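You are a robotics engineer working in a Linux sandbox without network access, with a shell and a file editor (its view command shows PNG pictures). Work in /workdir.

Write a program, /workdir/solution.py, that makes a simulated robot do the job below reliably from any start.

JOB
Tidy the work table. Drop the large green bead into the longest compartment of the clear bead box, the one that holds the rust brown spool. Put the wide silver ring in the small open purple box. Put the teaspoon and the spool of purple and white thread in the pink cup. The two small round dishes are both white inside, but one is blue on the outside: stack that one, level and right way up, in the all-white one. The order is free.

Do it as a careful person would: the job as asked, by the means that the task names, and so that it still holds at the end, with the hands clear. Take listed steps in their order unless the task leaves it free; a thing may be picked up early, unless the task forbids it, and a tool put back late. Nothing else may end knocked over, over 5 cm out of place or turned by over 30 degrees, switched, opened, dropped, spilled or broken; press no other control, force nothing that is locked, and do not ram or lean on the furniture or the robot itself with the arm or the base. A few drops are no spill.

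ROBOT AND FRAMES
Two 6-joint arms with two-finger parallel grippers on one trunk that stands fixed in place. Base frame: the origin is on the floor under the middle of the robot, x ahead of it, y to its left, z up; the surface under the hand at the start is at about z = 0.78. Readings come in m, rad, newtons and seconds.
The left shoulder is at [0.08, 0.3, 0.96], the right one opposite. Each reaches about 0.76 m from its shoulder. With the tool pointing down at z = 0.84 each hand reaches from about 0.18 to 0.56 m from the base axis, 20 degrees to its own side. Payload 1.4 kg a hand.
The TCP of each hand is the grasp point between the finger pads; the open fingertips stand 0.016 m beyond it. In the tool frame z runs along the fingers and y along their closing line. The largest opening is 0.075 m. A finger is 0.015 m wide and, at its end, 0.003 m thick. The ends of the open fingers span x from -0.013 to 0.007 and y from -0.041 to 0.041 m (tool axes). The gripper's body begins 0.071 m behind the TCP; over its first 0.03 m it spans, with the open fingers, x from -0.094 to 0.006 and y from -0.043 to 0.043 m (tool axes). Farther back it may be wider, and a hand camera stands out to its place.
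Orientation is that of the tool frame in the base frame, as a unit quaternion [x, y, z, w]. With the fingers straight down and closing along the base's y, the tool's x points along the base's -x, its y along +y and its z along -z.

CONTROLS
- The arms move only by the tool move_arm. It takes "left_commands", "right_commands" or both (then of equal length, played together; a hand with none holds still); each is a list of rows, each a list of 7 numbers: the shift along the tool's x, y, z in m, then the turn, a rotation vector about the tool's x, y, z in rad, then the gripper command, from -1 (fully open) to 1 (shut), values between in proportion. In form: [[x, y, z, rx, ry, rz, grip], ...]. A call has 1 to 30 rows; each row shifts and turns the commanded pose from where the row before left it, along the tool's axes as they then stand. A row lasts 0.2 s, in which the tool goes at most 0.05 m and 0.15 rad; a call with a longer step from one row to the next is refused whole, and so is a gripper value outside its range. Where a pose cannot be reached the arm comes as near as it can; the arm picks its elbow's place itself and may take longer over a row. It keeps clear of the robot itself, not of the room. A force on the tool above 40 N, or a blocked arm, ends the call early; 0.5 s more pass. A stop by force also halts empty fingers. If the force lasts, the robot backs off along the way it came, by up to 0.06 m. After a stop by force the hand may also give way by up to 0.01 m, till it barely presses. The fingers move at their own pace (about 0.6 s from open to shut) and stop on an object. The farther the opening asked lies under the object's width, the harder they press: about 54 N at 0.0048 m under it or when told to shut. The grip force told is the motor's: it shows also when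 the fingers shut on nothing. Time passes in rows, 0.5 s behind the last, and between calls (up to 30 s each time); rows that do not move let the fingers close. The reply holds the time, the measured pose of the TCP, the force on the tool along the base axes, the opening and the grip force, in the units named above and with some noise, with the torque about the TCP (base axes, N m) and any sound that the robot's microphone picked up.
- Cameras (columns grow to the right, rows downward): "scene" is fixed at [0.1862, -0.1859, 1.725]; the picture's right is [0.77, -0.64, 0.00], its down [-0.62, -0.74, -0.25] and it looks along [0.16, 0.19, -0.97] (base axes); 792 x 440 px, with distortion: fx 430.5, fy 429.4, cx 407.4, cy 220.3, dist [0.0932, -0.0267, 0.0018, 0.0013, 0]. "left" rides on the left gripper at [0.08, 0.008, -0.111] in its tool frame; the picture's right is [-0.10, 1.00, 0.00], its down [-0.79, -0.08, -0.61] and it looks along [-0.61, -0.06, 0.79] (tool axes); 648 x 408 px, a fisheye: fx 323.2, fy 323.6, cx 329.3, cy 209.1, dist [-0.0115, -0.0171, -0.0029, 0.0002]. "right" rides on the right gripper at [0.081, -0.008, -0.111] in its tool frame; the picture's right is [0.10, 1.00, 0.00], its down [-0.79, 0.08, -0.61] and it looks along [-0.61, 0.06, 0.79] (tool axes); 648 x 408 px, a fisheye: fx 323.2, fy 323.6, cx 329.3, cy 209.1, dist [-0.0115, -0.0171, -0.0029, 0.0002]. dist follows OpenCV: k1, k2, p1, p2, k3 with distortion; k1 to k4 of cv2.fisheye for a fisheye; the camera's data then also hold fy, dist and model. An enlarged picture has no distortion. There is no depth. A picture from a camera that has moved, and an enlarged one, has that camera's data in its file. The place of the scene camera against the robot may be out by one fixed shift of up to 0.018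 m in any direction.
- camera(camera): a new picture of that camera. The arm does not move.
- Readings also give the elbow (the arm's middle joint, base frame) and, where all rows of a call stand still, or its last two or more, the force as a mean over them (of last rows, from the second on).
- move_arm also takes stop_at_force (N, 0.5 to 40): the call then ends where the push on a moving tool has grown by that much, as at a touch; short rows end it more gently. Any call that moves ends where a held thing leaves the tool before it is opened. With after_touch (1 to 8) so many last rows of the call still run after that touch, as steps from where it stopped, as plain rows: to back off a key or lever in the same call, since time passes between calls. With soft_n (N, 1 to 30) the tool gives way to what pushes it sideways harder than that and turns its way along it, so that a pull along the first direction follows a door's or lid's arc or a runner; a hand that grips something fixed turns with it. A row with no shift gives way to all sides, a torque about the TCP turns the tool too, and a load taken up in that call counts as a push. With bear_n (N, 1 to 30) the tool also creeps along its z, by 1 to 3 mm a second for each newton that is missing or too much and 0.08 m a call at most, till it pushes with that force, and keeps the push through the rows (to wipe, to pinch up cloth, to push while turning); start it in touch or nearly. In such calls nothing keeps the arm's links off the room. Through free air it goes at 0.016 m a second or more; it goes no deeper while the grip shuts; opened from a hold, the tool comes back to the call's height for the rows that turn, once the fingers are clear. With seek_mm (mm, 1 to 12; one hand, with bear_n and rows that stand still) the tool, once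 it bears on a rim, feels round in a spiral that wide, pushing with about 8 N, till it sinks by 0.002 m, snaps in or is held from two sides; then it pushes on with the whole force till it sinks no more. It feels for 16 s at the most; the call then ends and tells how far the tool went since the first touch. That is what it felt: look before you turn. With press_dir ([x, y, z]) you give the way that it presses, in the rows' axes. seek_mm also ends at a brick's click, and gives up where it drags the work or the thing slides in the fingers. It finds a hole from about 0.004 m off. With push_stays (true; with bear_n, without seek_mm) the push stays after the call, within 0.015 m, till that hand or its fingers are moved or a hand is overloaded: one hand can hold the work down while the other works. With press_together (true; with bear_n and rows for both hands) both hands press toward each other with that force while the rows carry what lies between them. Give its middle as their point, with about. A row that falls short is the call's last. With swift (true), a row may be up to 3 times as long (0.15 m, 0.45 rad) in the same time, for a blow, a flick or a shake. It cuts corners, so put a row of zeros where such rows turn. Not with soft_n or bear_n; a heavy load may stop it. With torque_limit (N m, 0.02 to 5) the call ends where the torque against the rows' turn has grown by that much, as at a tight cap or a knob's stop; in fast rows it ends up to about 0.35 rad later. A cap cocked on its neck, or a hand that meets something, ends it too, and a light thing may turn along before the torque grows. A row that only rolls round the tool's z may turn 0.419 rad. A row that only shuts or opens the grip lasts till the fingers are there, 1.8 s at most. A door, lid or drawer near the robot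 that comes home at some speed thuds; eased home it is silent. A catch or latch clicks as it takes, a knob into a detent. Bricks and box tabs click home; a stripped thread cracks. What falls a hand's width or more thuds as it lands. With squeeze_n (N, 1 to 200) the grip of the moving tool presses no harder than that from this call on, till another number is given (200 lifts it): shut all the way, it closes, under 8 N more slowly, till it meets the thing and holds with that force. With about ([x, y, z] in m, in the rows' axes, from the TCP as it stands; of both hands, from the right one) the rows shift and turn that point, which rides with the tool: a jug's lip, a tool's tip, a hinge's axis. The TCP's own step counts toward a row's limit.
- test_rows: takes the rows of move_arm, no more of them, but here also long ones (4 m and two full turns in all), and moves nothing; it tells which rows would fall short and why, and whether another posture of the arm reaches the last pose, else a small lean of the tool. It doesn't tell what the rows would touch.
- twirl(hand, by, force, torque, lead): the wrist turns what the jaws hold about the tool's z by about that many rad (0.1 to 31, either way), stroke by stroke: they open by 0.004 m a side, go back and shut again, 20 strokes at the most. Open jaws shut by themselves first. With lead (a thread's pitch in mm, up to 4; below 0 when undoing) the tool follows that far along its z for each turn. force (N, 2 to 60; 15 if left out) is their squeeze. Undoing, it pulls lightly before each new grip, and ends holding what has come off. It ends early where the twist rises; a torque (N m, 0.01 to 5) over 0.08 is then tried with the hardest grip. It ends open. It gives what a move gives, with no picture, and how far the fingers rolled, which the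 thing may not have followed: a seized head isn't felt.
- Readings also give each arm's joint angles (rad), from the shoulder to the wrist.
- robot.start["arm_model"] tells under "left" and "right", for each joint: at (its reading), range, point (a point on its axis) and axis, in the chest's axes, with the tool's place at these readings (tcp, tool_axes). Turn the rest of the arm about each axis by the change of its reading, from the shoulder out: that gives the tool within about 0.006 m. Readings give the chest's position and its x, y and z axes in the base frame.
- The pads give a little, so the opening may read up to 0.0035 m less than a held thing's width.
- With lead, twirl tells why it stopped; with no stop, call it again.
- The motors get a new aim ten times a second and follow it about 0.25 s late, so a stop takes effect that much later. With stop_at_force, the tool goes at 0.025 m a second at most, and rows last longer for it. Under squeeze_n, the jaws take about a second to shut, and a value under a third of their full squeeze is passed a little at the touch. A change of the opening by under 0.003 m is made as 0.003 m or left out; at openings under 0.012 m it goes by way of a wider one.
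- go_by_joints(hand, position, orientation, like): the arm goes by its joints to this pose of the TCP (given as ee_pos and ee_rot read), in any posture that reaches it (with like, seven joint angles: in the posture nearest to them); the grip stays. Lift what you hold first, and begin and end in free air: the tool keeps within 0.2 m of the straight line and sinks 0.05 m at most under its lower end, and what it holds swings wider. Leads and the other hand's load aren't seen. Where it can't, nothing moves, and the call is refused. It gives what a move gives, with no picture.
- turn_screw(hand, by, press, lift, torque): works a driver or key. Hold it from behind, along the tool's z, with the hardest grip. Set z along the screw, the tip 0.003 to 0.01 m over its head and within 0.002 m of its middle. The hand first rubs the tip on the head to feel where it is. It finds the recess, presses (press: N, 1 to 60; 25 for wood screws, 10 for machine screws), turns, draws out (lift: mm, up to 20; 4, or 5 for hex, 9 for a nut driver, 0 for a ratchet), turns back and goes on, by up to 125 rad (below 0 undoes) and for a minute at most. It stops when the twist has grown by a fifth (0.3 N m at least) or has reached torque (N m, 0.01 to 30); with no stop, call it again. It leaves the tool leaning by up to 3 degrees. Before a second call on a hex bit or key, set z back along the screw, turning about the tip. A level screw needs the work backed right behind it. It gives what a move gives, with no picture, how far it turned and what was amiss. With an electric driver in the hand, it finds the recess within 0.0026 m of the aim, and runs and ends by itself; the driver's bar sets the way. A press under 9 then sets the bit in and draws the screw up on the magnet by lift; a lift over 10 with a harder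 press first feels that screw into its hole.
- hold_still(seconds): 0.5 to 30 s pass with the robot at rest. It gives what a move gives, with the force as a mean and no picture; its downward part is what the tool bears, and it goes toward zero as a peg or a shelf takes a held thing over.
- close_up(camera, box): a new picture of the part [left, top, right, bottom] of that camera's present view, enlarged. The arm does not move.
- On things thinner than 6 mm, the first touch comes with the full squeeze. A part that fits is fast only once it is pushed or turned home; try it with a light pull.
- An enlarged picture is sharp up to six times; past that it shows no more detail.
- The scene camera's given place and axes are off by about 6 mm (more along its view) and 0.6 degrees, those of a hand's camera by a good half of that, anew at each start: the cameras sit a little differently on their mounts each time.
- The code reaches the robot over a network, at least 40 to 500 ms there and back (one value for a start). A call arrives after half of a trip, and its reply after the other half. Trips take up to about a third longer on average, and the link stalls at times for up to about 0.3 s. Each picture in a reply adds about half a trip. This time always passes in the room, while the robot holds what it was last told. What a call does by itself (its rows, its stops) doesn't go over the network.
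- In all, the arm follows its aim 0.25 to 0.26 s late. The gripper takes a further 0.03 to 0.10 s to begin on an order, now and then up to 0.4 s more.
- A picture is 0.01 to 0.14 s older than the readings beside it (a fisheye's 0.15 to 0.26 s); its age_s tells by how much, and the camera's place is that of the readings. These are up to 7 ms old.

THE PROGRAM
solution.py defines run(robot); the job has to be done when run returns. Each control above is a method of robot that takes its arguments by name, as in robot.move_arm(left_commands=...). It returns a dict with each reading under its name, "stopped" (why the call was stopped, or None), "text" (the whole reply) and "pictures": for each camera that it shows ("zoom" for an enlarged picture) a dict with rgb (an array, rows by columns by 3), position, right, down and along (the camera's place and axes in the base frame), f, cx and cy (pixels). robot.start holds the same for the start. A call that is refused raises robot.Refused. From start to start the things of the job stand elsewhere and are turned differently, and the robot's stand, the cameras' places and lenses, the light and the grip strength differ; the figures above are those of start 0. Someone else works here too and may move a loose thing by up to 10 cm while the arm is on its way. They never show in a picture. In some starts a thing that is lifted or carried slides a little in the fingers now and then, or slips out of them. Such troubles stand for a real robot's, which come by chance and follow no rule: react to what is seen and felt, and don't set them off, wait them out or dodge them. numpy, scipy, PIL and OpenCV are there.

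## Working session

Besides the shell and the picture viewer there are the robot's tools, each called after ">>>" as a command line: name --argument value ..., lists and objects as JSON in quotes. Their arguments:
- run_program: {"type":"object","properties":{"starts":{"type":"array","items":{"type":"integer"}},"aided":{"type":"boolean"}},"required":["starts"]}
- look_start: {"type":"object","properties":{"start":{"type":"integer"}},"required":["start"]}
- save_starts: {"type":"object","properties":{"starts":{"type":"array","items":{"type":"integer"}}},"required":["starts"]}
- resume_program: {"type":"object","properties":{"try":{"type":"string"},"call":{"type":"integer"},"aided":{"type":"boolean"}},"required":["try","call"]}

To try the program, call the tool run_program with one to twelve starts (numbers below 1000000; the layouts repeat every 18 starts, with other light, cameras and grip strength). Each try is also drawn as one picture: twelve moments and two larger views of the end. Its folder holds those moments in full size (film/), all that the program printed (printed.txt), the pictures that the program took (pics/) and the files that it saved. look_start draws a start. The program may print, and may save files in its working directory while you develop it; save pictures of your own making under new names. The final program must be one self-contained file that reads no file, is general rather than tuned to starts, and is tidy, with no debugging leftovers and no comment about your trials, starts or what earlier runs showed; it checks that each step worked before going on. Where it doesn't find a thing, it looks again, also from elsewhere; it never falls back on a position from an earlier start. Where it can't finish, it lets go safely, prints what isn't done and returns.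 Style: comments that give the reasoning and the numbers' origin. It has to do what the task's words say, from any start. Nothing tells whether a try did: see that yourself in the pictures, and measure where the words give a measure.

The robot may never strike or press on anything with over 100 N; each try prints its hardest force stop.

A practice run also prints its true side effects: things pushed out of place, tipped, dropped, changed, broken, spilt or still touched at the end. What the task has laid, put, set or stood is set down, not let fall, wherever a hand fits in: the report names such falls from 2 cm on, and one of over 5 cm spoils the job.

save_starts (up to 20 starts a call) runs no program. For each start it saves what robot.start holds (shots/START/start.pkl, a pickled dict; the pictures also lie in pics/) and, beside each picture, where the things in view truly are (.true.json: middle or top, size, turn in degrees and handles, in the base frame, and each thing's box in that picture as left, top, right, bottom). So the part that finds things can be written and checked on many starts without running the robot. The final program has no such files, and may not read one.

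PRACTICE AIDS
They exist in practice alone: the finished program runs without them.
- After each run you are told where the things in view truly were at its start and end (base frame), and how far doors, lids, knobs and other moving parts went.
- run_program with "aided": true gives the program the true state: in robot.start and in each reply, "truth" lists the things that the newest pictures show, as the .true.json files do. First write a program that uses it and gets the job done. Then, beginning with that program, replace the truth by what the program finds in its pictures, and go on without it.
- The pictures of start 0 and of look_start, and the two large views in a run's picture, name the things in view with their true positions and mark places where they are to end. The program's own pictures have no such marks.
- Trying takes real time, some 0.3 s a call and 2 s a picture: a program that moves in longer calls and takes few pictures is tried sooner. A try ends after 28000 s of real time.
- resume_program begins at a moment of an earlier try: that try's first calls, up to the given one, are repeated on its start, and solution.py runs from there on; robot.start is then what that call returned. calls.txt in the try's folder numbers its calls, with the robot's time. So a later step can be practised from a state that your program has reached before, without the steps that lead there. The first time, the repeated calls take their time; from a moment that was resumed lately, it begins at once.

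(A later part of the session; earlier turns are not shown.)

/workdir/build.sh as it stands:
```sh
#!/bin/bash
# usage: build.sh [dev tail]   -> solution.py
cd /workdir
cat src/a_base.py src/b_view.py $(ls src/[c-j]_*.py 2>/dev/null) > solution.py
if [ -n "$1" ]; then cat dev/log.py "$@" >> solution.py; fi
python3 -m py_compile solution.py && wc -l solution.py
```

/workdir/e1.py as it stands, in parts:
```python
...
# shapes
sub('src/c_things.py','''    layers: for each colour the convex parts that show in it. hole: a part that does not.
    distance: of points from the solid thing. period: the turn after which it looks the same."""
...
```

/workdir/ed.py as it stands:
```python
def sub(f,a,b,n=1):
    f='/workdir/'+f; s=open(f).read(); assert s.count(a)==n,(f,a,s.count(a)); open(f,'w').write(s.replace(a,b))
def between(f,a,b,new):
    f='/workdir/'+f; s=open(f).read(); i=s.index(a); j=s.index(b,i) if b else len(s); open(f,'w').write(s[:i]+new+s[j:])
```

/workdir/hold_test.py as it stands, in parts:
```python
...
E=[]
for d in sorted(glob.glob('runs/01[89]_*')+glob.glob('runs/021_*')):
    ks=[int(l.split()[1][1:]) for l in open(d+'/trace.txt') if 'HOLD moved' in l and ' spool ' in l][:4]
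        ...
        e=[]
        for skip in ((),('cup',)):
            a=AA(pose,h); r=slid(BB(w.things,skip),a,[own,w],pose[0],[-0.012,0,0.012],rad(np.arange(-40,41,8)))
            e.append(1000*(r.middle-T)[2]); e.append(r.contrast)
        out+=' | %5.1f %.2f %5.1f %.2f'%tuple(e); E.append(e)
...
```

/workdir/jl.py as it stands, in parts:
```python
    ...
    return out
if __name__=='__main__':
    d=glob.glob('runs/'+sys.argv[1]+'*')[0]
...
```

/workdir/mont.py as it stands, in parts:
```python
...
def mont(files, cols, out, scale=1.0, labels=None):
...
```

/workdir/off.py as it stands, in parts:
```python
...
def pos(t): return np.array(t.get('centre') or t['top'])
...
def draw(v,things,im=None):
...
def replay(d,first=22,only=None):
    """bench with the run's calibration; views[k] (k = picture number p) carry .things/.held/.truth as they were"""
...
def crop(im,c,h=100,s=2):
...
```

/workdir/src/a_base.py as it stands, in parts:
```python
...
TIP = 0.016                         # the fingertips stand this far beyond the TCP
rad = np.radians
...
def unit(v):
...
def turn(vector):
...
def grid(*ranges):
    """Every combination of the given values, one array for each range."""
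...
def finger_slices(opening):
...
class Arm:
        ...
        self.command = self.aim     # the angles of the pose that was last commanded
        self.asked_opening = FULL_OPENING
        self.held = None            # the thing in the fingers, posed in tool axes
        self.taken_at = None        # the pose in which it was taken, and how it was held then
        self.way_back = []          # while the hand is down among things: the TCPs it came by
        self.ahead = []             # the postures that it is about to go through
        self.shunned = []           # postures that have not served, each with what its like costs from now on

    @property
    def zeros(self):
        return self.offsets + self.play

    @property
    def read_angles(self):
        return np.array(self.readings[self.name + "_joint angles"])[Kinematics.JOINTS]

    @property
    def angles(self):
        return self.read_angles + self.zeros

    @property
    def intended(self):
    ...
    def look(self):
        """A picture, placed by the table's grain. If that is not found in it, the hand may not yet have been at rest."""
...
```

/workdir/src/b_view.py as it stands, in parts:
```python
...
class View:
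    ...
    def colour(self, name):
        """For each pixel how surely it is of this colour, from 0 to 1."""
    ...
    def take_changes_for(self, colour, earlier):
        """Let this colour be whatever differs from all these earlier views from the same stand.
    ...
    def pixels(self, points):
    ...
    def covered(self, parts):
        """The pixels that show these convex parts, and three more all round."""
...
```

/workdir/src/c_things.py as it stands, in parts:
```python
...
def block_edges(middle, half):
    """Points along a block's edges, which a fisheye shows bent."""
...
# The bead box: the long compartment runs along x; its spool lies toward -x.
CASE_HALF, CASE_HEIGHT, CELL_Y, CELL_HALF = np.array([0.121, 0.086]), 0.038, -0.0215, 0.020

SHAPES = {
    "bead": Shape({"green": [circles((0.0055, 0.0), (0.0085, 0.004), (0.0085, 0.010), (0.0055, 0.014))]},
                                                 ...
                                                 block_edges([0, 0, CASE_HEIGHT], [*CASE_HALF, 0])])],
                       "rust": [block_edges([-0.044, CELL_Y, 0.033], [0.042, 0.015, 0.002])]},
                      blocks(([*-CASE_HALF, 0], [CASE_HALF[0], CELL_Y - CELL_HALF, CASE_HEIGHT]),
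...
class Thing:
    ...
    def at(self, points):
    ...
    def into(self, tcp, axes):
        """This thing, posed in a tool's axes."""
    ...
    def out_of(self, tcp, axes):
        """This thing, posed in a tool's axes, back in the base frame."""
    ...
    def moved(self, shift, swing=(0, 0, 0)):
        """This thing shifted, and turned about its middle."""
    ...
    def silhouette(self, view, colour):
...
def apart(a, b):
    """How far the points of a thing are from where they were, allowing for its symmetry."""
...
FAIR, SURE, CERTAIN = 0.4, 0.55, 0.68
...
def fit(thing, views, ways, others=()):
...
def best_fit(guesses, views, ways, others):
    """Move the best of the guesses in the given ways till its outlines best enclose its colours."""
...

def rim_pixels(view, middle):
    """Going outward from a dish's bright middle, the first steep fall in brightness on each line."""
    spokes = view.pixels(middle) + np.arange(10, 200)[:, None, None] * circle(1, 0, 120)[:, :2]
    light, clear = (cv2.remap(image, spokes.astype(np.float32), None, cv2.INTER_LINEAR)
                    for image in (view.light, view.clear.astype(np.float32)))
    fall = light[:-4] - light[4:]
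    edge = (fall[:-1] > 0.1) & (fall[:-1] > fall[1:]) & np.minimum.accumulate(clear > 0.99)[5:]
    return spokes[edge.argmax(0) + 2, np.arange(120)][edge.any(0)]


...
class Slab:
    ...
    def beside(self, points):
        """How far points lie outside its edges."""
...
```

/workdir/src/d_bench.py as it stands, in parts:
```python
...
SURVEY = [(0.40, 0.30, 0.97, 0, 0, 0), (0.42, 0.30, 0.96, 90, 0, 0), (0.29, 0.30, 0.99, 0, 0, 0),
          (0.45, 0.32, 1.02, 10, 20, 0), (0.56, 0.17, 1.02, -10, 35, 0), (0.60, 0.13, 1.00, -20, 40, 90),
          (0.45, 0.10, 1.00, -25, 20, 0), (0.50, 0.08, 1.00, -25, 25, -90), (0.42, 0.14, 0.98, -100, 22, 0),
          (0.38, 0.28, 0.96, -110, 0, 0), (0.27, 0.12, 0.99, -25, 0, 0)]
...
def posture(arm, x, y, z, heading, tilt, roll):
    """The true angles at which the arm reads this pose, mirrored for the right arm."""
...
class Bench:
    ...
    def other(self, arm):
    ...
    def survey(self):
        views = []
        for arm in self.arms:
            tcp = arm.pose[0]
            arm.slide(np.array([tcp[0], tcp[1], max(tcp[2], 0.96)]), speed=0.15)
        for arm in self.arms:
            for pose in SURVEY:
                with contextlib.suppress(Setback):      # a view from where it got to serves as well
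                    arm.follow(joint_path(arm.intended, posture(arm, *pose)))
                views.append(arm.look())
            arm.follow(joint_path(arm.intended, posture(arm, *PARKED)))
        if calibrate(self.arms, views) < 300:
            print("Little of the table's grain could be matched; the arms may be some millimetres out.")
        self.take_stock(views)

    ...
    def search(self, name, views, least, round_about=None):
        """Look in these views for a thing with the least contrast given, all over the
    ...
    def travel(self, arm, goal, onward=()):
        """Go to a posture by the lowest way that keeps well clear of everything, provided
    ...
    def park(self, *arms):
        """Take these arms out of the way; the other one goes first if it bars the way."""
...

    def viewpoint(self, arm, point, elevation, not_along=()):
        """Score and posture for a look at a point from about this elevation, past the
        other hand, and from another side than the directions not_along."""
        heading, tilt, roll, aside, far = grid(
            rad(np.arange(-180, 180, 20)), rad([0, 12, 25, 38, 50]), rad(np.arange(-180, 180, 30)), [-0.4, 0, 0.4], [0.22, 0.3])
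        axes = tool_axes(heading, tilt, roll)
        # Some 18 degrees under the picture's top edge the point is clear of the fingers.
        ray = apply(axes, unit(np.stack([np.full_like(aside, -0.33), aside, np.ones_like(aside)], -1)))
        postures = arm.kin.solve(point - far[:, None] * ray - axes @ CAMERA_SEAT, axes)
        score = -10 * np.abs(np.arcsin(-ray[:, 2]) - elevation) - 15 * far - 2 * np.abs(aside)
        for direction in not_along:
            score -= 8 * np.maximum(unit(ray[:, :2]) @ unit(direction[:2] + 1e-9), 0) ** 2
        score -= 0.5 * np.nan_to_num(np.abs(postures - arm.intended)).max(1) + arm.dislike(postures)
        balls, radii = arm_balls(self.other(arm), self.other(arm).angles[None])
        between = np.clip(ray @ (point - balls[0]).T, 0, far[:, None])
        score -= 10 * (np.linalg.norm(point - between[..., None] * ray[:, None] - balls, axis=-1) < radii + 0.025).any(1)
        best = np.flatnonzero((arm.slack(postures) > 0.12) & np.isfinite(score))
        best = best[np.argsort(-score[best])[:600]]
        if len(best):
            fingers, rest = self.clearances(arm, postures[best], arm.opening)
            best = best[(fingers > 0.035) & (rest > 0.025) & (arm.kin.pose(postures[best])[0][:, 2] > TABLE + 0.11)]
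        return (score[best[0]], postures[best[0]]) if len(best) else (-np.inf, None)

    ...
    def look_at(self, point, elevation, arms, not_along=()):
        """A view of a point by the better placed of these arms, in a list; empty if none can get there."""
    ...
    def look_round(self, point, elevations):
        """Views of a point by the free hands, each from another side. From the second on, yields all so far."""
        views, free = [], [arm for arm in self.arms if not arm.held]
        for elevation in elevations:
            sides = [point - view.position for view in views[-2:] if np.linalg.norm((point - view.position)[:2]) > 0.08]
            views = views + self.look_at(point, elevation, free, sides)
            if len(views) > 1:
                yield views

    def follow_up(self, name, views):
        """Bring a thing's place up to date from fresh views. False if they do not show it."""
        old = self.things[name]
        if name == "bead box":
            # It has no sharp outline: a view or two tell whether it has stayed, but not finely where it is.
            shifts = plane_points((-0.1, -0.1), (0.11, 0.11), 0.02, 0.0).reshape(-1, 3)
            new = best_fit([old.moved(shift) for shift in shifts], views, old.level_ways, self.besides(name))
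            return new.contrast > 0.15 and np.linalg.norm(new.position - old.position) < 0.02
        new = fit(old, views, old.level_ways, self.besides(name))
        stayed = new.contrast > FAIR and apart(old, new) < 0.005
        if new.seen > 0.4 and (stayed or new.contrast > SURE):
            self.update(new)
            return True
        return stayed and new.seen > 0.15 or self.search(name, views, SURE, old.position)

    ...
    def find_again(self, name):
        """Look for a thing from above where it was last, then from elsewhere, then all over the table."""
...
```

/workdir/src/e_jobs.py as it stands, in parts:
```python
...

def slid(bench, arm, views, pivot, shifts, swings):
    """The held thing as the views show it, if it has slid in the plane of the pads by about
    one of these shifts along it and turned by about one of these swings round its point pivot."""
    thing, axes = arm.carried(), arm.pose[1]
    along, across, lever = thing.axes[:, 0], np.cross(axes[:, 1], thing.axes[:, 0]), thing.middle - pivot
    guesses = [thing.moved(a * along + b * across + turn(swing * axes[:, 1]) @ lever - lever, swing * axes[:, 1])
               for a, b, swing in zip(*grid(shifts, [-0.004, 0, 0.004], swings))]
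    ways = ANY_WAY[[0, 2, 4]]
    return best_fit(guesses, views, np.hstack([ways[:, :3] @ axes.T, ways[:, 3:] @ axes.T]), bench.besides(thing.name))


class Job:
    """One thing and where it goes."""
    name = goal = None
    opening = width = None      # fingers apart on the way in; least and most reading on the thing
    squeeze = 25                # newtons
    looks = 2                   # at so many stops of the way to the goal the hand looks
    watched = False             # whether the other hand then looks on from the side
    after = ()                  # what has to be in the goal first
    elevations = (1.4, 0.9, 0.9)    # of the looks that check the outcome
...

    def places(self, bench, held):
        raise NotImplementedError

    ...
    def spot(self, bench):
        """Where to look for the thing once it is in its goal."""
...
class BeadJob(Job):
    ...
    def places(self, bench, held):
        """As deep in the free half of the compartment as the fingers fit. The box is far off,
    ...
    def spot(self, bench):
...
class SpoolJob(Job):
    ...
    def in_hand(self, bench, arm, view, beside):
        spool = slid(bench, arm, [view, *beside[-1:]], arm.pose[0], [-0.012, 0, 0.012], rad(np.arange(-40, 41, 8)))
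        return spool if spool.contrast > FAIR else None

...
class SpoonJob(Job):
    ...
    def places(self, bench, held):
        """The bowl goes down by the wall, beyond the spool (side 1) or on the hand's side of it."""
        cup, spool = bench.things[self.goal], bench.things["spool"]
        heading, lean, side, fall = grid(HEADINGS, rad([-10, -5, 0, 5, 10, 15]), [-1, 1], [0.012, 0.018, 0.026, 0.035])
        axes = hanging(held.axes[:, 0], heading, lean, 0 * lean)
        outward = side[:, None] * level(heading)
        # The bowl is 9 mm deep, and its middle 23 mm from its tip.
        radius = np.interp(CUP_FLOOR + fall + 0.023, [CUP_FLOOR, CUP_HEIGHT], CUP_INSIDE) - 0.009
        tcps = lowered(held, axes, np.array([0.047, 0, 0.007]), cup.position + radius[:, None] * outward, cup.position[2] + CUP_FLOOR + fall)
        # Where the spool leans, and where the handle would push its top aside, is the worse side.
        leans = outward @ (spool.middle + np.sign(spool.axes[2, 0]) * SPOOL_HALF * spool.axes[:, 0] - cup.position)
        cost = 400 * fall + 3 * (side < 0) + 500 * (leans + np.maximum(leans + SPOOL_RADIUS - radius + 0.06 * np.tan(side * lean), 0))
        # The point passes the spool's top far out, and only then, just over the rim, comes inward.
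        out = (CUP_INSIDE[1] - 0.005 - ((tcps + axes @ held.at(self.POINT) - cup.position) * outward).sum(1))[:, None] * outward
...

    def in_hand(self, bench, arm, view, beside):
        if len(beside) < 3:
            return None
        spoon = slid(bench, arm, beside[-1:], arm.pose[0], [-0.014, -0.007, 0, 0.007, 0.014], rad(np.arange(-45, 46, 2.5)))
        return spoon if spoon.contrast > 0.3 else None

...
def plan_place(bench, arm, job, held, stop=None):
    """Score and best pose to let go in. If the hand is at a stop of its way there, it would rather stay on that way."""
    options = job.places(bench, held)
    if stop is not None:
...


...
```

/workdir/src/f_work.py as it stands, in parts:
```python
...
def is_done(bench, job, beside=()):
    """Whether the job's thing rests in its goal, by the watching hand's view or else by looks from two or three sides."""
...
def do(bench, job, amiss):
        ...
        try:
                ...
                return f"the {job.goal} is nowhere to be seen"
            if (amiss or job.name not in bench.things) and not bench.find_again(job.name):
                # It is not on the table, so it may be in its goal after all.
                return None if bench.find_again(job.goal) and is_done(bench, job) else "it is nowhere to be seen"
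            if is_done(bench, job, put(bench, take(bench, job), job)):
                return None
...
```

```bash
cd /workdir && sed -n '/GRASP spool/,+12p' runs/021_start10/trace.txt | cut -c1-120;  sed -n '/^325 /,/^349 /p' runs/021_start10/trace.txt | grep -v PLACE | cut -c1-120; grep -E "cup" runs/021_start10/trace.txt | cut -c1-110 | tail -5
```

```text
163 p46 317.9 GRASP spool 0 left [ 0.324 -0.213  0.805] h-14 t33 camz+127 cpu3
164 p46 322.4   opening l (0.056,) 0.056 0.0 [0.2458 0.5217 0.9802]
167 p47 329.2   look l (-0.0 0.8 -5.3)
167 p47 329.2 follow_up True spool [ 0.35  -0.206  0.799] c0.83 s1.00 err(0.4 -0.7 0.0) -1
168 p47 332.9 BLOCKED l (2.1 -6.2 8.1) lead (0.9 6.1 -9.5) z0.8329 F [-3.  8.  1.]
169 p48 332.9   look l (-1.4 1.5 -5.0)
169 p48 332.9 follow_up True spool [ 0.351 -0.206  0.799] c0.81 s1.00 err(1.1 -0.8 0.0) -0
172 p48 338.1   adv l (0.3 1.6 -0.5) lead (2.0 1.5 -4.8) z0.8415 F [-0. -0.  1.]
174 p48 341.4   adv l (1.0 -0.6 0.0) lead (1.5 2.0 -6.0) z0.8150 F [-1.  6.  1.]
177 p48 345.4   adv l (0.5 3.7 -3.1) lead (-0.1 5.8 -5.3) z0.8081 F [ 2. -7.  2.]
178 p48 347.4   opening l (0.0, 25) 0.0378 21.8 [ 0.3219 -0.2121  0.8045]
179 p48 350.0 PLACE spool 3 [ 0.502 -0.149  0.862] h-29 t63 camz-21 low0.787 held (23.5 -0.0 19.3) [0.89 0.   0.45] [ 0.
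182 p49 355.9   look l (-2.6 -0.2 -3.5)
325 p85 573.4   look l (-0.0 3.1 -1.8)
325 p85 573.4 HOLD moved 10.0 turn 2.3 spoon [ 0.529 -0.172  0.966] c0.64 s0.75 err(-2.7 7.1 1.7) 3 tilt 92 94
328 p85 580.1   adv r (0.6 0.3 0.9) lead (-0.3 -2.2 8.8) z0.9949 F [ 2.  2. -0.]
329 p85 582.4   adv r (0.4 -0.9 1.3) lead (1.3 -0.1 -3.1) z0.9625 F [-1. -0.  0.]
330 p86 582.4   look r (-0.1 0.0 0.2)
331 p87 582.4   look l (-0.0 2.9 -1.8)
331 p87 582.4 HOLD moved 6.0 turn 3.5 spoon [ 0.533 -0.177  0.934] c0.65 s0.73 err(-3.3 8.5 2.8) 12 tilt 93 91
333 p87 587.7   adv r (0.0 -0.7 -1.4) lead (1.2 3.8 7.6) z0.9635 F [-0. -1. -1.]
336 p87 592.0   adv r (-1.5 -0.1 -5.0) lead (-1.8 1.7 -9.2) z0.9571 F [1. 2. 3.]
337 p87 594.2 BLOCKED r (2.2 -2.0 8.8) lead (-3.6 5.0 -12.8) z0.9158 F [1. 0. 1.]
352 p88 622.7   look r (0.5 0.3 0.8)
355 p89 629.5   look l (-1.4 1.8 -4.6)
356 p89 629.5 follow_up True cup [ 0.515 -0.161  0.818] c0.71 s0.86 err(0.4 0.4 -0.5)
357 p89 632.6   adv r (0.9 -0.1 1.0) lead (1.4 -0.2 -0.6) z0.9922 F [-7.  1. -2.]
358 p89 634.6   adv r (-0.8 1.1 0.4) lead (0.9 2.5 8.6) z0.9927 F [ 6. -1.  2.]
359 p90 634.6   look r (1.2 -1.8 0.3)
360 p91 634.6   look l (-1.7 1.9 -4.7)
361 p91 638.4   adv r (-0.6 0.3 -0.6) lead (0.1 3.3 8.8) z0.9937 F [ 7. -1.  1.]
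362 p91 640.3   adv r (0.5 -1.3 -0.7) lead (-0.5 3.6 8.7) z0.9939 F [ 6. -1.  0.]
363 p92 640.3   look r (1.4 -2.1 -0.1)
364 p93 640.3   look l (-1.5 1.8 -4.9)
364 p93 640.3 HOLD moved 16.9 turn 1.7 spoon [ 0.515 -0.104  0.955] c0.75 s0.86 err(3.0 -1.1 -5.0) -10 tilt 87 88
365 p93 645.4   adv r (-0.6 -0.2 -1.0) lead (1.5 -0.8 8.8) z1.0041 F [5. 0. 1.]
367 p93 648.9   adv r (0.8 -0.3 0.8) lead (0.7 1.3 10.5) z0.9703 F [ 6. -1. -1.]
368 p94 648.9   look r (-0.2 -0.8 0.2)
369 p95 648.9   look l (-1.2 1.7 -5.2)
369 p95 648.9 HOLD moved 3.5 turn 1.8 spoon [ 0.525 -0.116  0.932] c0.78 s0.95 err(2.8 -0.6 -3.7) -9 tilt 87 87
370 p95 653.1   adv r (0.7 0.8 -0.4) lead (1.7 2.1 -0.4) z0.9712 F [-3.  0. -1.]
371 p95 654.6   adv r (-0.6 -0.7 -0.9) lead (2.5 1.3 0.5) z0.9617 F [-6.  1.  0.]
372 p95 656.9   adv r (-0.9 0.7 0.1) lead (1.8 0.8 -3.5) z0.9332 F [0. 0. 2.]
373 p95 659.3   adv r (-0.8 -0.9 0.5) lead (0.5 2.9 -4.4) z0.9033 F [-0.  0.  2.]
374 p96 659.3 RELEASE spoon [ 0.523 -0.133  0.865] c0.00 s0.00 err(3.1 0.5 -5.1) -6 low0.796 tilt 85
375 p96 661.0   opening r (0.0157,) 0.0157 0.0 [ 0.5216 -0.1394  0.902 ]
378 p97 665.5   look l (-1.6 1.6 -5.1)
378 p97 665.5 follow_up True cup [ 0.513 -0.161  0.818] c0.77 s0.78 err(-1.9 -0.1 -0.5)
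378 p97 665.5 DONE spoon True spoon [ 0.515 -0.132  0.856] c0.00 s0.00 err(-6.7 -5.3 4.2) 18
266 p72 473.7 follow_up True cup [ 0.507 -0.154  0.818] c0.92 s1.00 err(-0.3 -2.3 -0.5)
291 p77 514.2 follow_up True cup [ 0.509 -0.153  0.818] c0.82 s0.74 err(1.7 -0.5 -0.5)
316 p81 561.9 follow_up True cup [ 0.508 -0.151  0.818] c0.85 s0.87 err(0.6 0.8 -0.5)
356 p89 629.5 follow_up True cup [ 0.515 -0.161  0.818] c0.71 s0.86 err(0.4 0.4 -0.5)
378 p97 665.5 follow_up True cup [ 0.513 -0.161  0.818] c0.77 s0.78 err(-1.9 -0.1 -0.5)
```

```bash
cd /workdir && cat > hold2.py <<'EOF'
exec(open('off.py').read())
class BB:
    def __init__(s,things,skip): s.t=things; s.skip=skip
    def besides(s,*n): return [t for k,t in s.t.items() if k not in n and k not in s.skip]
class AA:
    def __init__(s,pose,h): s.pose=pose; s.h=h
    def carried(s): return s.h.out_of(*s.pose)
def cases(d):
    L=open(d+'/trace.txt').read().split('\n'); looks=[]; out=[]
    for l in L:
        if '  look ' in l: looks.append((int(l.split()[1][1:]),l.split()[4]))
        if 'follow_up' in l and ' cup ' in l: first=looks[-1]; i0=len(looks)-1
        if 'HOLD moved' in l and ' spoon ' in l:
            ws=[k for k,a in looks[i0:] if a==first[1]]; own=[k for k,a in looks[i0:] if a!=first[1]][-1]
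            out.append((ws[:2],ws[-1],own))
    return out
def prepared(d):
    cs=cases(d)
    if not cs: return
    B,V=replay(d,0,[k for a,b,c in cs for k in (*a,b,c)])
    for a,k,o in cs:
        w=V[k]; arm,pose,h=w.held_own['spoon']
        w.clear&=~w.covered([pose[0]+p@pose[1].T for p in finger_slices(0.0067)])
        w.take_changes_for('silver',[V[j] for j in a])
        yield w,V[o],pose,h
if __name__=='__main__':
  E=[];ims=[];tags=[]
  for d in sorted(glob.glob('runs/01[89]_*')+glob.glob('runs/021_*')):
    out=''
    for w,own,pose,h in prepared(d):
        T=pos(w.truth['spoon']); off=w.things['cup'].middle-pos(w.truth['cup'])
        ray=unit(pose[0]-w.position)@pose[1]
        out+=' | y%.2f'%abs(ray[1])
        for skip in (('cup',),):
            a=AA(pose,h); r=slid(BB(w.things,skip),a,[w],pose[0],[-0.014,-0.007,0,0.007,0.014],rad(np.arange(-45,46,2.5)))
            e=1000*(r.middle-T-off*[1,1,0]); out+=' (%4.1f %4.1f %4.1f) %.2f'%(*e,r.contrast)
        if d.endswith('021_start10') or d.endswith('021_start15'):
            c=w.pixels(r.middle); ims+=[crop(draw(w,[r]),c,90),crop(draw(w,[r],cv2.cvtColor((w.colour('silver')*w.clear*255).astype(np.uint8),8)),c,90)]; tags+=[str(w.k)]*2
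    print(d[5:].ljust(12),out,flush=True)
  mont(ims,4,'v/s.png',1,tags)
EOF
python3 hold2.py
```

```text
018_start11   | y0.96 ( 0.1  2.3  1.1) 0.69 | y0.94 (-1.9  2.6 -9.6) 0.59
018_start13   | y0.97 ( 0.7 -0.0 -0.6) 0.84 | y0.95 ( 1.3  1.4  2.0) 0.77
018_start2    | y0.63 ( 0.2  0.9  1.9) 0.92 | y0.60 (-3.9  1.5 -32.5) 0.69
018_start5    | y0.97 ( 0.7  0.6 -0.3) 0.74 | y0.94 ( 0.3  1.7 -1.0) 0.73
018_start7    | y0.97 (-1.1  0.3  2.0) 0.83 | y0.94 ( 0.5  1.8 -0.0) 0.57
018_start8   
019_start0    | y0.92 (-1.4 -2.4  1.1) 0.74 | y0.91 (-1.9 -2.6  0.5) 0.75
019_start1    | y0.97 (-0.3 -0.1  2.5) 0.72 | y0.94 ( 0.1 -1.2  2.1) 0.66
019_start13   | y0.95 ( 1.1  0.5 -2.5) 0.73 | y0.91 ( 0.3  0.4 -1.5) 0.68
019_start3    | y0.92 (-1.5  1.5  0.7) 0.66 | y0.90 ( 0.4  1.7 -1.6) 0.72
019_start4    | y0.93 ( 1.3  1.7 -0.3) 0.82 | y0.90 ( 1.3  0.5 -1.1) 0.68
019_start8    | y0.92 ( 1.8 -0.4 -1.2) 0.53 | y0.89 ( 1.0  5.6 -14.7) 0.43
021_start10   | y0.48 (-3.3  6.3  1.7) 0.64 | y0.47 (-3.9  7.7  2.8) 0.65 | y0.98 ( 2.6 -1.5 -5.0) 0.75 | y0.92 ( 2.4 -1.0 -3.7) 0.76
021_start12   | y0.94 ( 0.8  4.5  3.5) 0.77 | y0.92 (-0.1  4.5 -1.6) 0.68
021_start14   | y0.86 ( 0.6  2.7 -0.1) 0.78 | y0.83 ( 0.2  2.8  1.1) 0.66
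021_start15   | y0.96 ( 3.7  1.9 -5.0) 0.84 | y0.94 ( 3.8  5.1  3.5) 0.77
021_start6    | y0.99 (-0.5  3.3 -0.6) 0.87 | y0.98 (-2.3  2.8  0.4) 0.81
021_start9    | y0.94 ( 1.0 -1.2  0.6) 0.79 | y0.90 ( 1.4 -0.3 -0.8) 0.70
```

View /workdir/v/s.png

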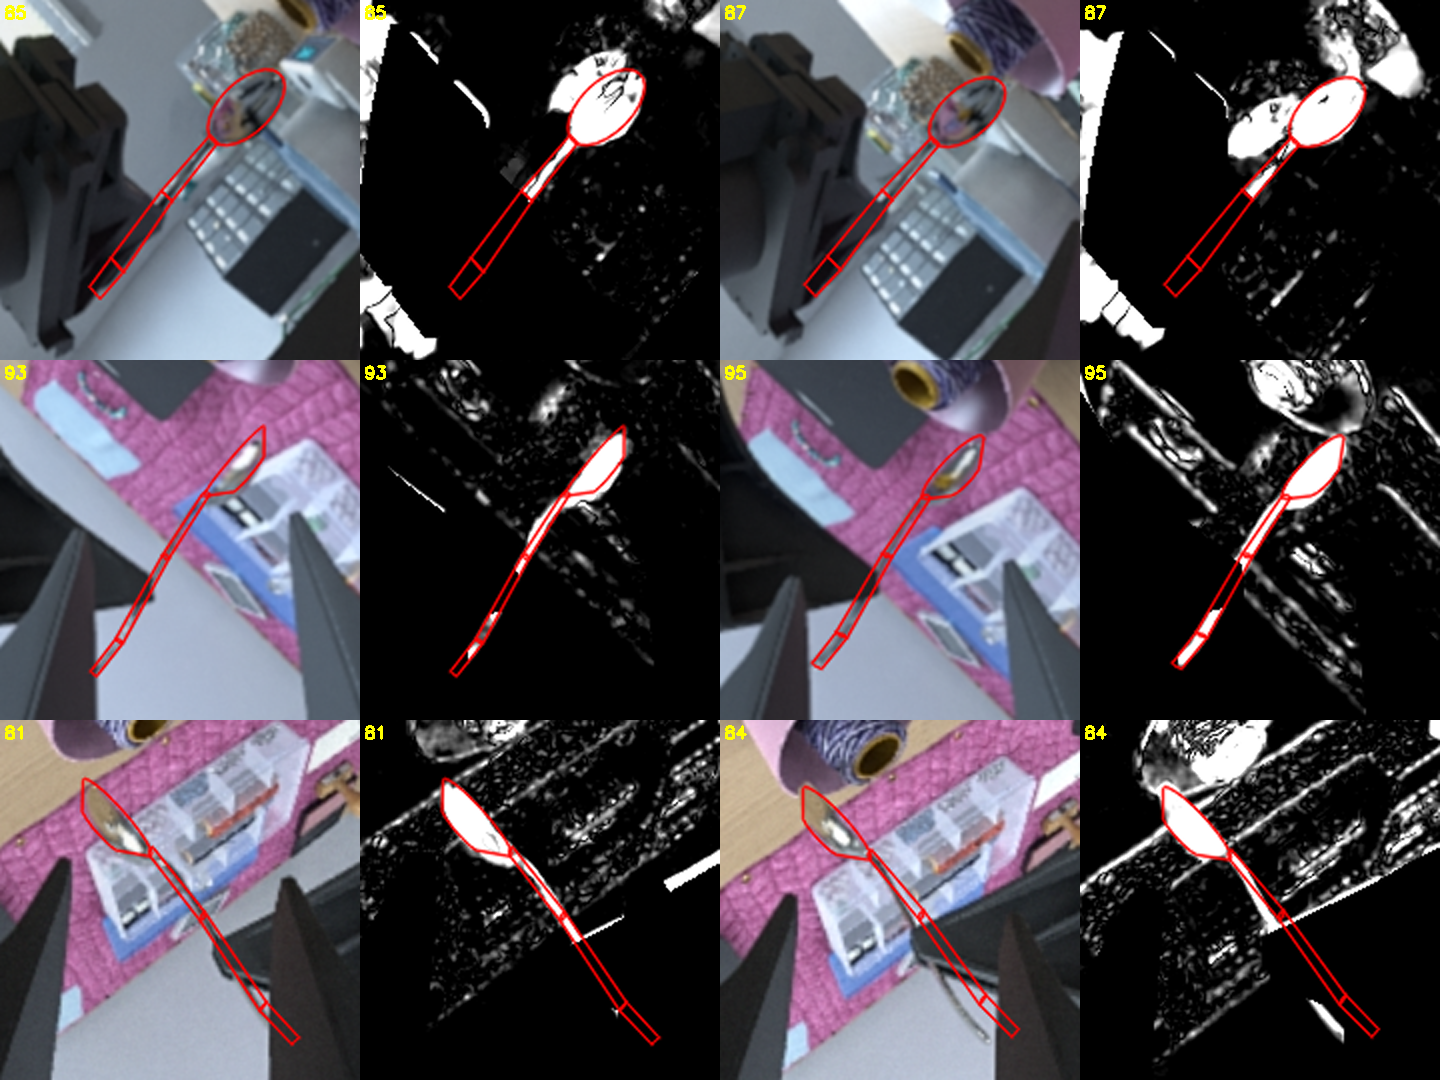

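```bash
cd /workdir && cat > hold3.py <<'EOF'
__name__='x'
exec(open('hold2.py').read())
def slid2(bench, arm, views, shifts, swings, step):
    thing, (tcp, axes) = arm.carried(), arm.pose
    along, normal = thing.axes[:, 0], axes[:, 1]
    lever = thing.middle - tcp - 0.008*axes[:,2]
    guesses = [thing.moved(turn(swing * normal) @ (lever + a*along) - lever, swing * normal) for a, swing in zip(*grid(shifts, swings))]
    ways = np.array([[*0.003*along,0,0,0],[*step*np.cross(normal,along),0,0,0],[*0.05*np.cross(normal,lever),*0.05*normal]])
    return best_fit(guesses, views, ways, bench.besides(thing.name))
E=[]
for d in sorted(glob.glob('runs/01[89]_*')+glob.glob('runs/021_*')):
    out=''; prev={}
    for w,own,pose,h in prepared(d):
        t=w.truth['spoon']; T=pos(t); off=w.things['cup'].middle-pos(w.truth['cup']); row=[]
        # start from the hold as taken
        if not prev: h0=h
        for step in (None,0.0006,0.0002):
            a=AA(pose,prev.get(step,h0)); sh=[-0.014,-0.007,0,0.007,0.014]; sw=rad(np.arange(-45,46,2.5))
            r=slid(BB(w.things,()),a,[w],pose[0],sh,sw) if step is None else slid2(BB(w.things,()),a,[w],sh,sw,step)
            prev[step]=r.into(*pose)
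            e=1000*(r.middle-T-off*[1,1,0]); dt=np.degrees(np.arccos(r.axes[2,2]))-t['tilt']
            out+=' (%3.1f %4.1f %3.0f)'%(np.hypot(*e[:2]),e[2],dt); row+=[np.hypot(*e[:2]),e[2],dt]
        out+=' |'; E.append(row)
    print(d[5:].ljust(12),out,flush=True)
print(np.sqrt((np.array(E)**2).mean(0)).round(1))
EOF
python3 hold3.py
```

```text
018_start11   (2.2  1.1  -1) (2.2  1.1  -1) (2.1  0.7  -1) | (2.2 -3.0  -0) (2.3 -3.1  -0) (1.4  0.3   0) |
018_start13   (0.7 -0.6   3) (0.8  1.5   2) (2.4  1.6  -0) | (1.8  0.1  -0) (1.8  1.4   4) (1.8  1.4  -0) |
018_start2    (0.9  1.9   0) (1.0  1.5   0) (2.2  0.1   1) | (1.4 -0.4  -0) (1.4 -0.6  -0) (1.8 -1.1  -1) |
018_start5    (0.9 -0.3   1) (0.9 -0.3   1) (0.8 -0.8   1) | (1.8 -0.3   0) (1.8 -0.3   0) (1.8 -0.3   0) |
018_start7    (1.1  2.0   3) (1.1  1.4   2) (0.8  1.7   2) | (2.0  1.0   0) (1.9  0.8   0) (1.7  0.8   1) |
018_start8   
019_start0    (2.7  1.1   2) (2.8  0.8   2) (3.2  0.4   0) | (3.2  0.5   3) (3.3  0.9   3) (3.2  0.4   2) |
019_start1    (0.4  2.5   1) (0.5  2.5   2) (0.9  2.9   2) | (1.3  2.7   1) (1.3  2.7   1) (1.0  2.8   1) |
019_start13   (1.2 -2.5   0) (1.2 -1.9   1) (1.7 -2.7   1) | (0.5 -1.5   0) (0.5 -1.5   0) (0.5 -1.6   0) |
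019_start3    (2.1  0.7  -2) (2.3  0.2  -2) (2.3 -0.0  -2) | (1.8 -1.6   0) (1.7 -1.6  -0) (1.7 -1.6  -0) |
019_start4    (2.1 -0.3   2) (1.7  1.6   2) (0.9  4.7  -0) | (4.8  4.1   7) (1.2  2.2   1) (1.2  2.6   1) |
019_start8    (1.8 -1.6   1) (1.8 -1.2   1) (1.9 -1.0   1) | (1.4  3.1   2) (1.1  2.9   2) (1.4  2.6   0) |
021_start10   (7.1  1.7  -2) (5.0  1.2  -5) (3.4  1.0  -8) | (8.6  2.8   2) (6.1  2.1  -2) (3.5  1.1  -5) | (3.0 -5.0  -1) (3.1 -4.8  -1) (3.1 -4.8  -1) | (2.6 -3.7  -0) (2.6 -3.7  -0) (2.6 -3.0  -0) |
021_start12   (4.6  3.5  -0) (4.5  2.8  -0) (4.5  2.9   0) | (4.7  2.7   0) (4.6  2.1   0) (4.6  1.5   0) |
021_start14   (2.7 -0.1   1) (2.7  0.3   1) (2.5  1.2   1) | (2.8  1.3  -0) (2.8  1.2  -0) (2.7  1.5  -0) |
021_start15   (4.1 -5.0   2) (4.1 -3.9   2) (3.8 -4.2   1) | (6.7  3.2   6) (3.9  2.8   1) (4.0  2.9   1) |
021_start6    (3.3 -0.6   1) (3.3  0.3   2) (3.3  0.2   2) | (3.6  1.0   3) (3.6  1.0   3) (3.5  1.7   3) |
021_start9    (1.5  0.6   0) (1.5  0.6   0) (1.6  0.5   0) | (1.5  0.3   0) (1.5  0.4   0) (1.5  0.2   0) |
[3.2 2.2 2.1 2.7 2.  1.7 2.5 2.1 1.9]
```

```bash
cd /workdir && cat > /tmp/e3.py <<'EOF'
exec(open('ed.py').read())
A,B,C,D,E,F=['src/%s.py'%n for n in ('a_base','b_view','c_things','d_bench','e_jobs','f_work')]
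between(E,'def slid(','class Job:','''def slid(arm, views, shifts, swings, others):
    """The held thing as the views show it, if it has slid by about one of these shifts along itself and
    swung by about one of these angles round the pads. Across itself it cannot slide far and stay held."""
    thing, (tcp, axes) = arm.carried(), arm.pose
    along, normal, lever = thing.axes[:, 0], axes[:, 1], thing.middle - tcp - TIP / 2 * axes[:, 2]
    guesses = [thing.moved(turn(swing * normal) @ (lever + shift * along) - lever, swing * normal)
               for shift, swing in zip(*grid(shifts, swings))]
    ways = np.array([[*0.003 * along, 0, 0, 0], [*0.0004 * np.cross(normal, along), 0, 0, 0],
                     [*0.05 * np.cross(normal, lever), *0.05 * normal]])
    return best_fit(guesses, views, ways, others)


''')
sub(E,'''        spool = slid(bench, arm, [view, *beside[-1:]], arm.pose[0], [-0.012, 0, 0.012], rad(np.arange(-40, 41, 8)))
''','''        # It is still above the cup, so what is seen of the cup bounds it.
        spool = slid(arm, [view, *beside[-1:]], [-0.012, 0, 0.012], rad(np.arange(-40, 41, 5)), bench.besides(self.name, self.goal))
''')
sub(E,'''slid(bench, arm, beside[-1:], arm.pose[0], [-0.014, -0.007, 0, 0.007, 0.014], rad(np.arange(-45, 46, 2.5)))''',
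'''slid(arm, beside[-1:], [-0.014, -0.007, 0, 0.007, 0.014], rad(np.arange(-45, 46, 2.5)), bench.besides(self.name))''')
sub(E,'def places(self, bench, held):','def places(self, bench, arm, held):',6)
sub(E,'job.places(bench, held)','job.places(bench, arm, held)')
sub(E,'''        # The point passes the spool's top far out''','''        # The other hand has to see it between the pads from their side, which it cannot do from far round the cup.
        cost += 14 * np.maximum(0.6 - np.abs(axes[:, :2, 1] @ unit((cup.position - bench.other(arm).kin.base)[:2])), 0)
        # The point passes the spool's top far out''')
between(D,'''        if name == "bead box":
            # It has no sharp''','''        new = fit(old, views, old.level_ways, self.besides(name))
        stayed''','''        if name == "bead box":
            return rust_in_place(old, views)
''')
sub(D,"stayed = new.contrast > FAIR and apart(old, new) < 0.005\n        if new.seen > 0.4 and (stayed or new.contrast > SURE):","stayed = new.contrast > 0.25 and apart(old, new) < 0.005\n        if new.seen > 0.4 and new.contrast > (FAIR if stayed else SURE):")
sub(C,'''def rim_pixels(view, middle):''','''def rust_in_place(case, views):
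    """Whether the bead box has stayed, by its rust brown spool. The box itself has too faint an outline for a view
    or two. From low down the walls hide up to three quarters of the spool, but what shows must be in its place."""
    area = inside = round_about = 0
    for view in views:
        place, rust = case.silhouette(view, "rust") * view.clear, view.colour("rust") * view.clear
        surround = view.covered([case.at(block_edges(RUST_MIDDLE, [0.1, 0.05, 0.002]))])
        area, inside, round_about = area + place.sum(), inside + (rust * place).sum(), round_about + (rust * surround).sum()
    return inside > max(0.15 * area, 0.5 * round_about, 10)


def rim_pixels(view, middle):''')
sub(C,'''block_edges([-0.044, CELL_Y, 0.033], [0.042, 0.015, 0.002])''','''block_edges(RUST_MIDDLE, [0.042, 0.015, 0.002])''')
sub(C,'''-0.0215, 0.020
''','''-0.0215, 0.020
RUST_MIDDLE = np.array([-0.044, CELL_Y, 0.033])
''')
sub(D,'''        views, free = [], [arm for arm in self.arms if not arm.held]
        for elevation in elevations:''','''        views = []
        for elevation in elevations:''')
sub(D,"self.look_at(point, elevation, free, sides)","self.look_at(point, elevation, self.free_to_look, sides)")
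sub(D,'''        for arm in self.arms:
            if not arm.held:
                self.park(self.other(arm))
                for pose in SURVEY[2::2]:
                    if self.travel(arm, posture(arm, *pose)):
                        views.append(self.look(arm))
                if views and self.search(name, views, 0.5):
                    return True
''','''        for arm in self.free_to_look:
            self.park(self.other(arm))
            views += [self.look(arm) for pose in SURVEY[2::2] if self.travel(arm, posture(arm, *pose))]
            if views and self.search(name, views, 0.5):
                return True
''')
sub(D,'''    def viewpoint(self''','''    @property
    def free_to_look(self):
        """The arms that hold nothing, or nothing that hides much."""
        return [arm for arm in self.arms if not arm.held or arm.held.shape.radius < 0.02]

    def viewpoint(self''')
sub(F,'''            if (amiss or job.name not in bench.things) and not bench.find_again(job.name):
                # It is not on the table, so it may be in its goal after all.
                return None if bench.find_again(job.goal) and is_done(bench, job) else "it is nowhere to be seen"
''','''            if amiss or job.name not in bench.things:
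                found = bench.find_again(job.name)
                # It may have fallen into its goal, or have lain there unseen.
                if not found or np.linalg.norm((bench.things[job.name].middle - job.spot(bench))[:2]) < 0.07:
                    if is_done(bench, job):
                        return None
                if not found:
                    return "it is nowhere to be seen"
''')
EOF
python3 /tmp/e3.py && ./build.sh dev/full.py && sed -i "s/r=slid(BB(w.things,skip),a,\[own,w\],pose\[0\],\[-0.012,0,0.012\],rad(np.arange(-40,41,8)))/r=slid(a,[own,w],[-0.012,0,0.012],rad(np.arange(-40,41,5)),BB(w.things,('cup',)).besides('spool'))/; s/for skip in ((),('cup',)):/for skip in (0,):/; s/e.append(r.contrast)/e.append(r.contrast); e.append(1000*np.linalg.norm((r.middle-T-off)[:2])); e.append(np.degrees(np.arccos(r.axes[2,2]))-w.truth['spool']['tilt'])/" hold_test.py && python3 hold_test.py && python3 plan_test.py spo $(seq 0 17) | cut -c1-150
```

```text
2152 solution.py
018_start11   |  -1.2 0.68   2.0 4.48 |   0.4 0.67   4.3 0.91
018_start13   |   4.7 0.56   2.1 -0.43 |   4.3 0.47   1.6 2.54
018_start2    |   0.2 0.70   3.6 -1.10 |  -0.2 0.68   2.4 1.36
018_start5    |   0.8 0.62   1.4 -3.23 |  -0.0 0.58   0.8 -4.08
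018_start7    |  -3.0 0.76   0.7 0.43 |  -4.4 0.73   2.0 0.55
018_start8    |  -0.6 0.67   1.5 3.89 |   0.0 0.66   0.9 3.40 |  -0.9 0.63   2.1 -0.16 |  -0.5 0.67   1.2 4.11
019_start0    |  -1.2 0.76   2.0 -2.14 |  -2.5 0.72   3.0 0.37
019_start1    |   3.9 0.74   3.1 -0.22 |   1.3 0.75   7.3 0.40
019_start13   |   4.3 0.59   1.8 -0.64 |   3.7 0.49   1.4 3.05
019_start3    |  -0.1 0.62   0.7 -1.01 |  -0.7 0.64   1.1 -0.36
019_start4    |  -0.3 0.70   2.2 0.64 |  -0.5 0.72   2.2 1.32
019_start8    |  -0.7 0.60   1.3 3.00 |   0.0 0.63   1.6 3.07 |  -0.5 0.61   2.6 0.64 |  -0.8 0.63   1.5 1.25
021_start10   |  -2.0 0.66   1.1 0.67 |   0.8 0.65   2.6 0.27 |   2.2 0.57   5.1 3.32 |   3.8 0.52   1.4 0.32
021_start12   |  -1.1 0.68   4.4 -0.56 |  -1.6 0.66   1.7 0.63
021_start14   |   1.5 0.65   1.6 -5.02 |   0.9 0.68   3.3 -7.77
021_start15   |  -2.1 0.49   2.3 1.41 |  -5.9 0.49   3.4 -0.25
021_start6    |   4.6 0.55   0.9 -2.58 |   2.0 0.64   1.6 0.07
021_start9    |  -0.1 0.50   1.2 4.68 |   0.7 0.57   0.5 -1.47
[2.31955467 0.6370162  2.50411719 2.53898164]
0 spool r z0.806 h95 t34 camz+47 sl0.75 f45 r35 -> z0.880 h-30 t50 camz+133 sl0.33 f8 r55 low0.796 sc-6 tot-2 5s
0 spoon r z0.796 h-18 t7 camz+121 sl0.37 f44 r29 -> z0.890 h0 t77 camz-53 sl0.73 f10 r26 low0.802 sc-2 tot1 2s
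1 spool l z0.806 h-93 t34 camz+47 sl0.69 f17 r32 -> z0.880 h-105 t50 camz+133 sl0.28 f8 r55 low0.796 sc-6 tot-2 5s
1 spoon l z0.795 h0 t0 camz+111 sl0.65 f29 r22 -> z0.899 h-105 t80 camz+98 sl0.15 f8 r35 low0.802 sc-7 tot-9 1s
2 spool r z0.806 h48 t34 camz+47 sl0.61 f60 r32 -> z0.885 h-24 t56 camz+127 sl0.14 f9 r55 low0.802 sc-14 tot-10 1s
2 spoon l z0.796 h-110 t19 camz+132 sl0.23 f47 r37 -> z0.893 h-75 t74 camz-49 sl0.48 f10 r34 low0.796 sc1 tot2 3s
3 spool r z0.806 h104 t34 camz+137 sl0.57 f48 r27 -> z0.864 h-29 t55 camz-4 sl0.53 f9 r39 low0.787 sc3 tot7 4s
3 spoon l z0.797 h-88 t9 camz+109 sl0.28 f39 r38 -> z0.898 h-90 t80 camz-60 sl0.45 f13 r27 low0.796 sc-2 tot-10 1s
4 spool l z0.806 h-116 t26 camz+135 sl0.21 f21 r33 -> z0.862 h-89 t63 camz-21 sl0.56 f8 r33 low0.787 sc3 tot7 4s
4 spoon l z0.796 h58 t7 camz+121 sl0.64 f222 r27 -> z0.890 h-105 t77 camz-53 sl0.30 f10 r26 low0.802 sc-2 tot1 3s
5 spool r z0.806 h84 t34 camz+137 sl0.44 f183 r27 -> z0.864 h-29 t55 camz-4 sl0.51 f9 r53 low0.787 sc3 tot7 4s
5 spoon r z0.798 h8 t12 camz+119 sl0.25 f188 r55 -> z0.892 h0 t77 camz-53 sl0.68 f12 r28 low0.796 sc0 tot-5 2s
6 spool r z0.805 h120 t27 camz+124 sl0.53 f43 r40 -> z0.863 h-29 t64 camz-23 sl0.46 f8 r26 low0.787 sc0 tot-1 3s
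6 spoon l z0.796 h-121 t20 camz+132 sl0.44 f28 r34 -> z0.893 h-105 t75 camz-49 sl0.28 f10 r34 low0.796 sc1 tot2 2s
7 spool r z0.806 h-11 t22 camz+76 sl0.31 f42 r11 -> z0.891 h-29 t70 camz+113 sl0.25 f10 r41 low0.810 sc-13 tot-18 1s
7 spoon l z0.796 h93 t8 camz+121 sl0.68 f29 r25 -> z0.890 h-90 t77 camz-53 sl0.38 f10 r26 low0.802 sc-2 tot1 1s
8 spool r z0.806 h93 t34 camz+137 sl0.37 f38 r27 -> z0.864 h-45 t55 camz-4 sl0.59 f9 r53 low0.787 sc3 tot7 4s
8 spoon l z0.797 h-67 t9 camz+109 sl0.19 f87 r55 -> z0.896 h-90 t80 camz-60 sl0.38 f17 r25 low0.810 sc-7 tot-15 1s
9 spool r z0.806 h99 t19 camz+132 sl0.42 f18 r29 -> z0.863 h-29 t64 camz-23 sl0.48 f8 r32 low0.787 sc0 tot4 4s
9 spoon l z0.796 h31 t14 camz+127 sl0.37 f225 r54 -> z0.893 h-90 t76 camz-51 sl0.47 f11 r31 low0.796 sc1 tot2 2s
10 spool l z0.805 h-13 t33 camz+127 sl0.15 f55 r25 -> z0.862 h-15 t63 camz-21 sl0.36 f8 r33 low0.787 sc3 tot0 3s
10 spoon r z0.795 h59 t39 camz+34 sl0.52 f203 r25 -> z0.899 h90 t45 camz+135 sl0.39 f8 r51 low0.796 sc-1 tot1 2s
11 spool l z0.805 h-129 t12 camz+119 sl0.30 f5 r7 -> z0.872 h-29 t70 camz-37 sl0.63 f8 r25 low0.796 sc-10 tot-25 2s
11 spoon r z0.798 h78 t12 camz+119 sl0.27 f34 r37 -> z0.892 h0 t77 camz-53 sl0.39 f12 r28 low0.796 sc0 tot-4 2s
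12 spool r z0.806 h144 t20 camz+77 sl0.27 f35 r9 -> z0.891 h-29 t70 camz+113 sl0.32 f10 r41 low0.810 sc-13 tot-17 2s
12 spoon l z0.796 h-171 t8 camz+121 sl0.34 f31 r55 -> z0.890 h-105 t77 camz-53 sl0.38 f10 r26 low0.802 sc-2 tot-2 2s
13 spool r z0.805 h4 t39 camz+34 sl0.76 f57 r32 -> z0.879 h90 t50 camz+133 sl0.44 f7 r44 low0.796 sc-4 tot0 3s
13 spoon r z0.796 h-20 t27 camz+135 sl0.27 f20 r30 -> z0.893 h0 t68 camz-33 sl0.78 f9 r51 low0.796 sc1 tot2 3s
14 spool l z0.805 h-20 t27 camz+124 sl0.35 f242 r26 -> z0.863 h-89 t64 camz-23 sl0.44 f8 r31 low0.787 sc0 tot0 5s
14 spoon l z0.796 h-116 t14 camz+127 sl0.51 f22 r28 -> z0.893 h-90 t76 camz-51 sl0.42 f11 r31 low0.796 sc1 tot2 2s
15 spool r z0.805 h-2 t39 camz+34 sl0.70 f42 r35 -> z0.879 h-29 t50 camz+133 sl0.44 f7 r55 low0.796 sc-4 tot0 4s
15 spoon l z0.796 h-90 t14 camz+127 sl0.27 f8 r28 -> z0.893 h-90 t76 camz-51 sl0.47 f11 r31 low0.796 sc1 tot2 2s
16 spool r z0.806 h109 t22 camz+130 sl0.77 f8 r19 -> z0.863 h-29 t64 camz-23 sl0.43 f8 r26 low0.787 sc0 tot-1 3s
16 spoon r z0.797 h95 t41 camz+33 sl0.55 f69 r27 -> z0.904 h89 t59 camz+125 sl0.31 f11 r55 low0.796 sc1 tot-3 3s
17 spool r z0.806 h86 t19 camz+132 sl0.33 f24 r29 -> z0.863 h-15 t64 camz-23 sl0.60 f8 r32 low0.787 sc0 tot4 4s
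17 spoon l z0.797 h-90 t9 camz+109 sl0.32 f25 r25 -> z0.896 h-45 t80 camz-60 sl0.55 f17 r25 low0.802 sc-4 tot-10 1s
```

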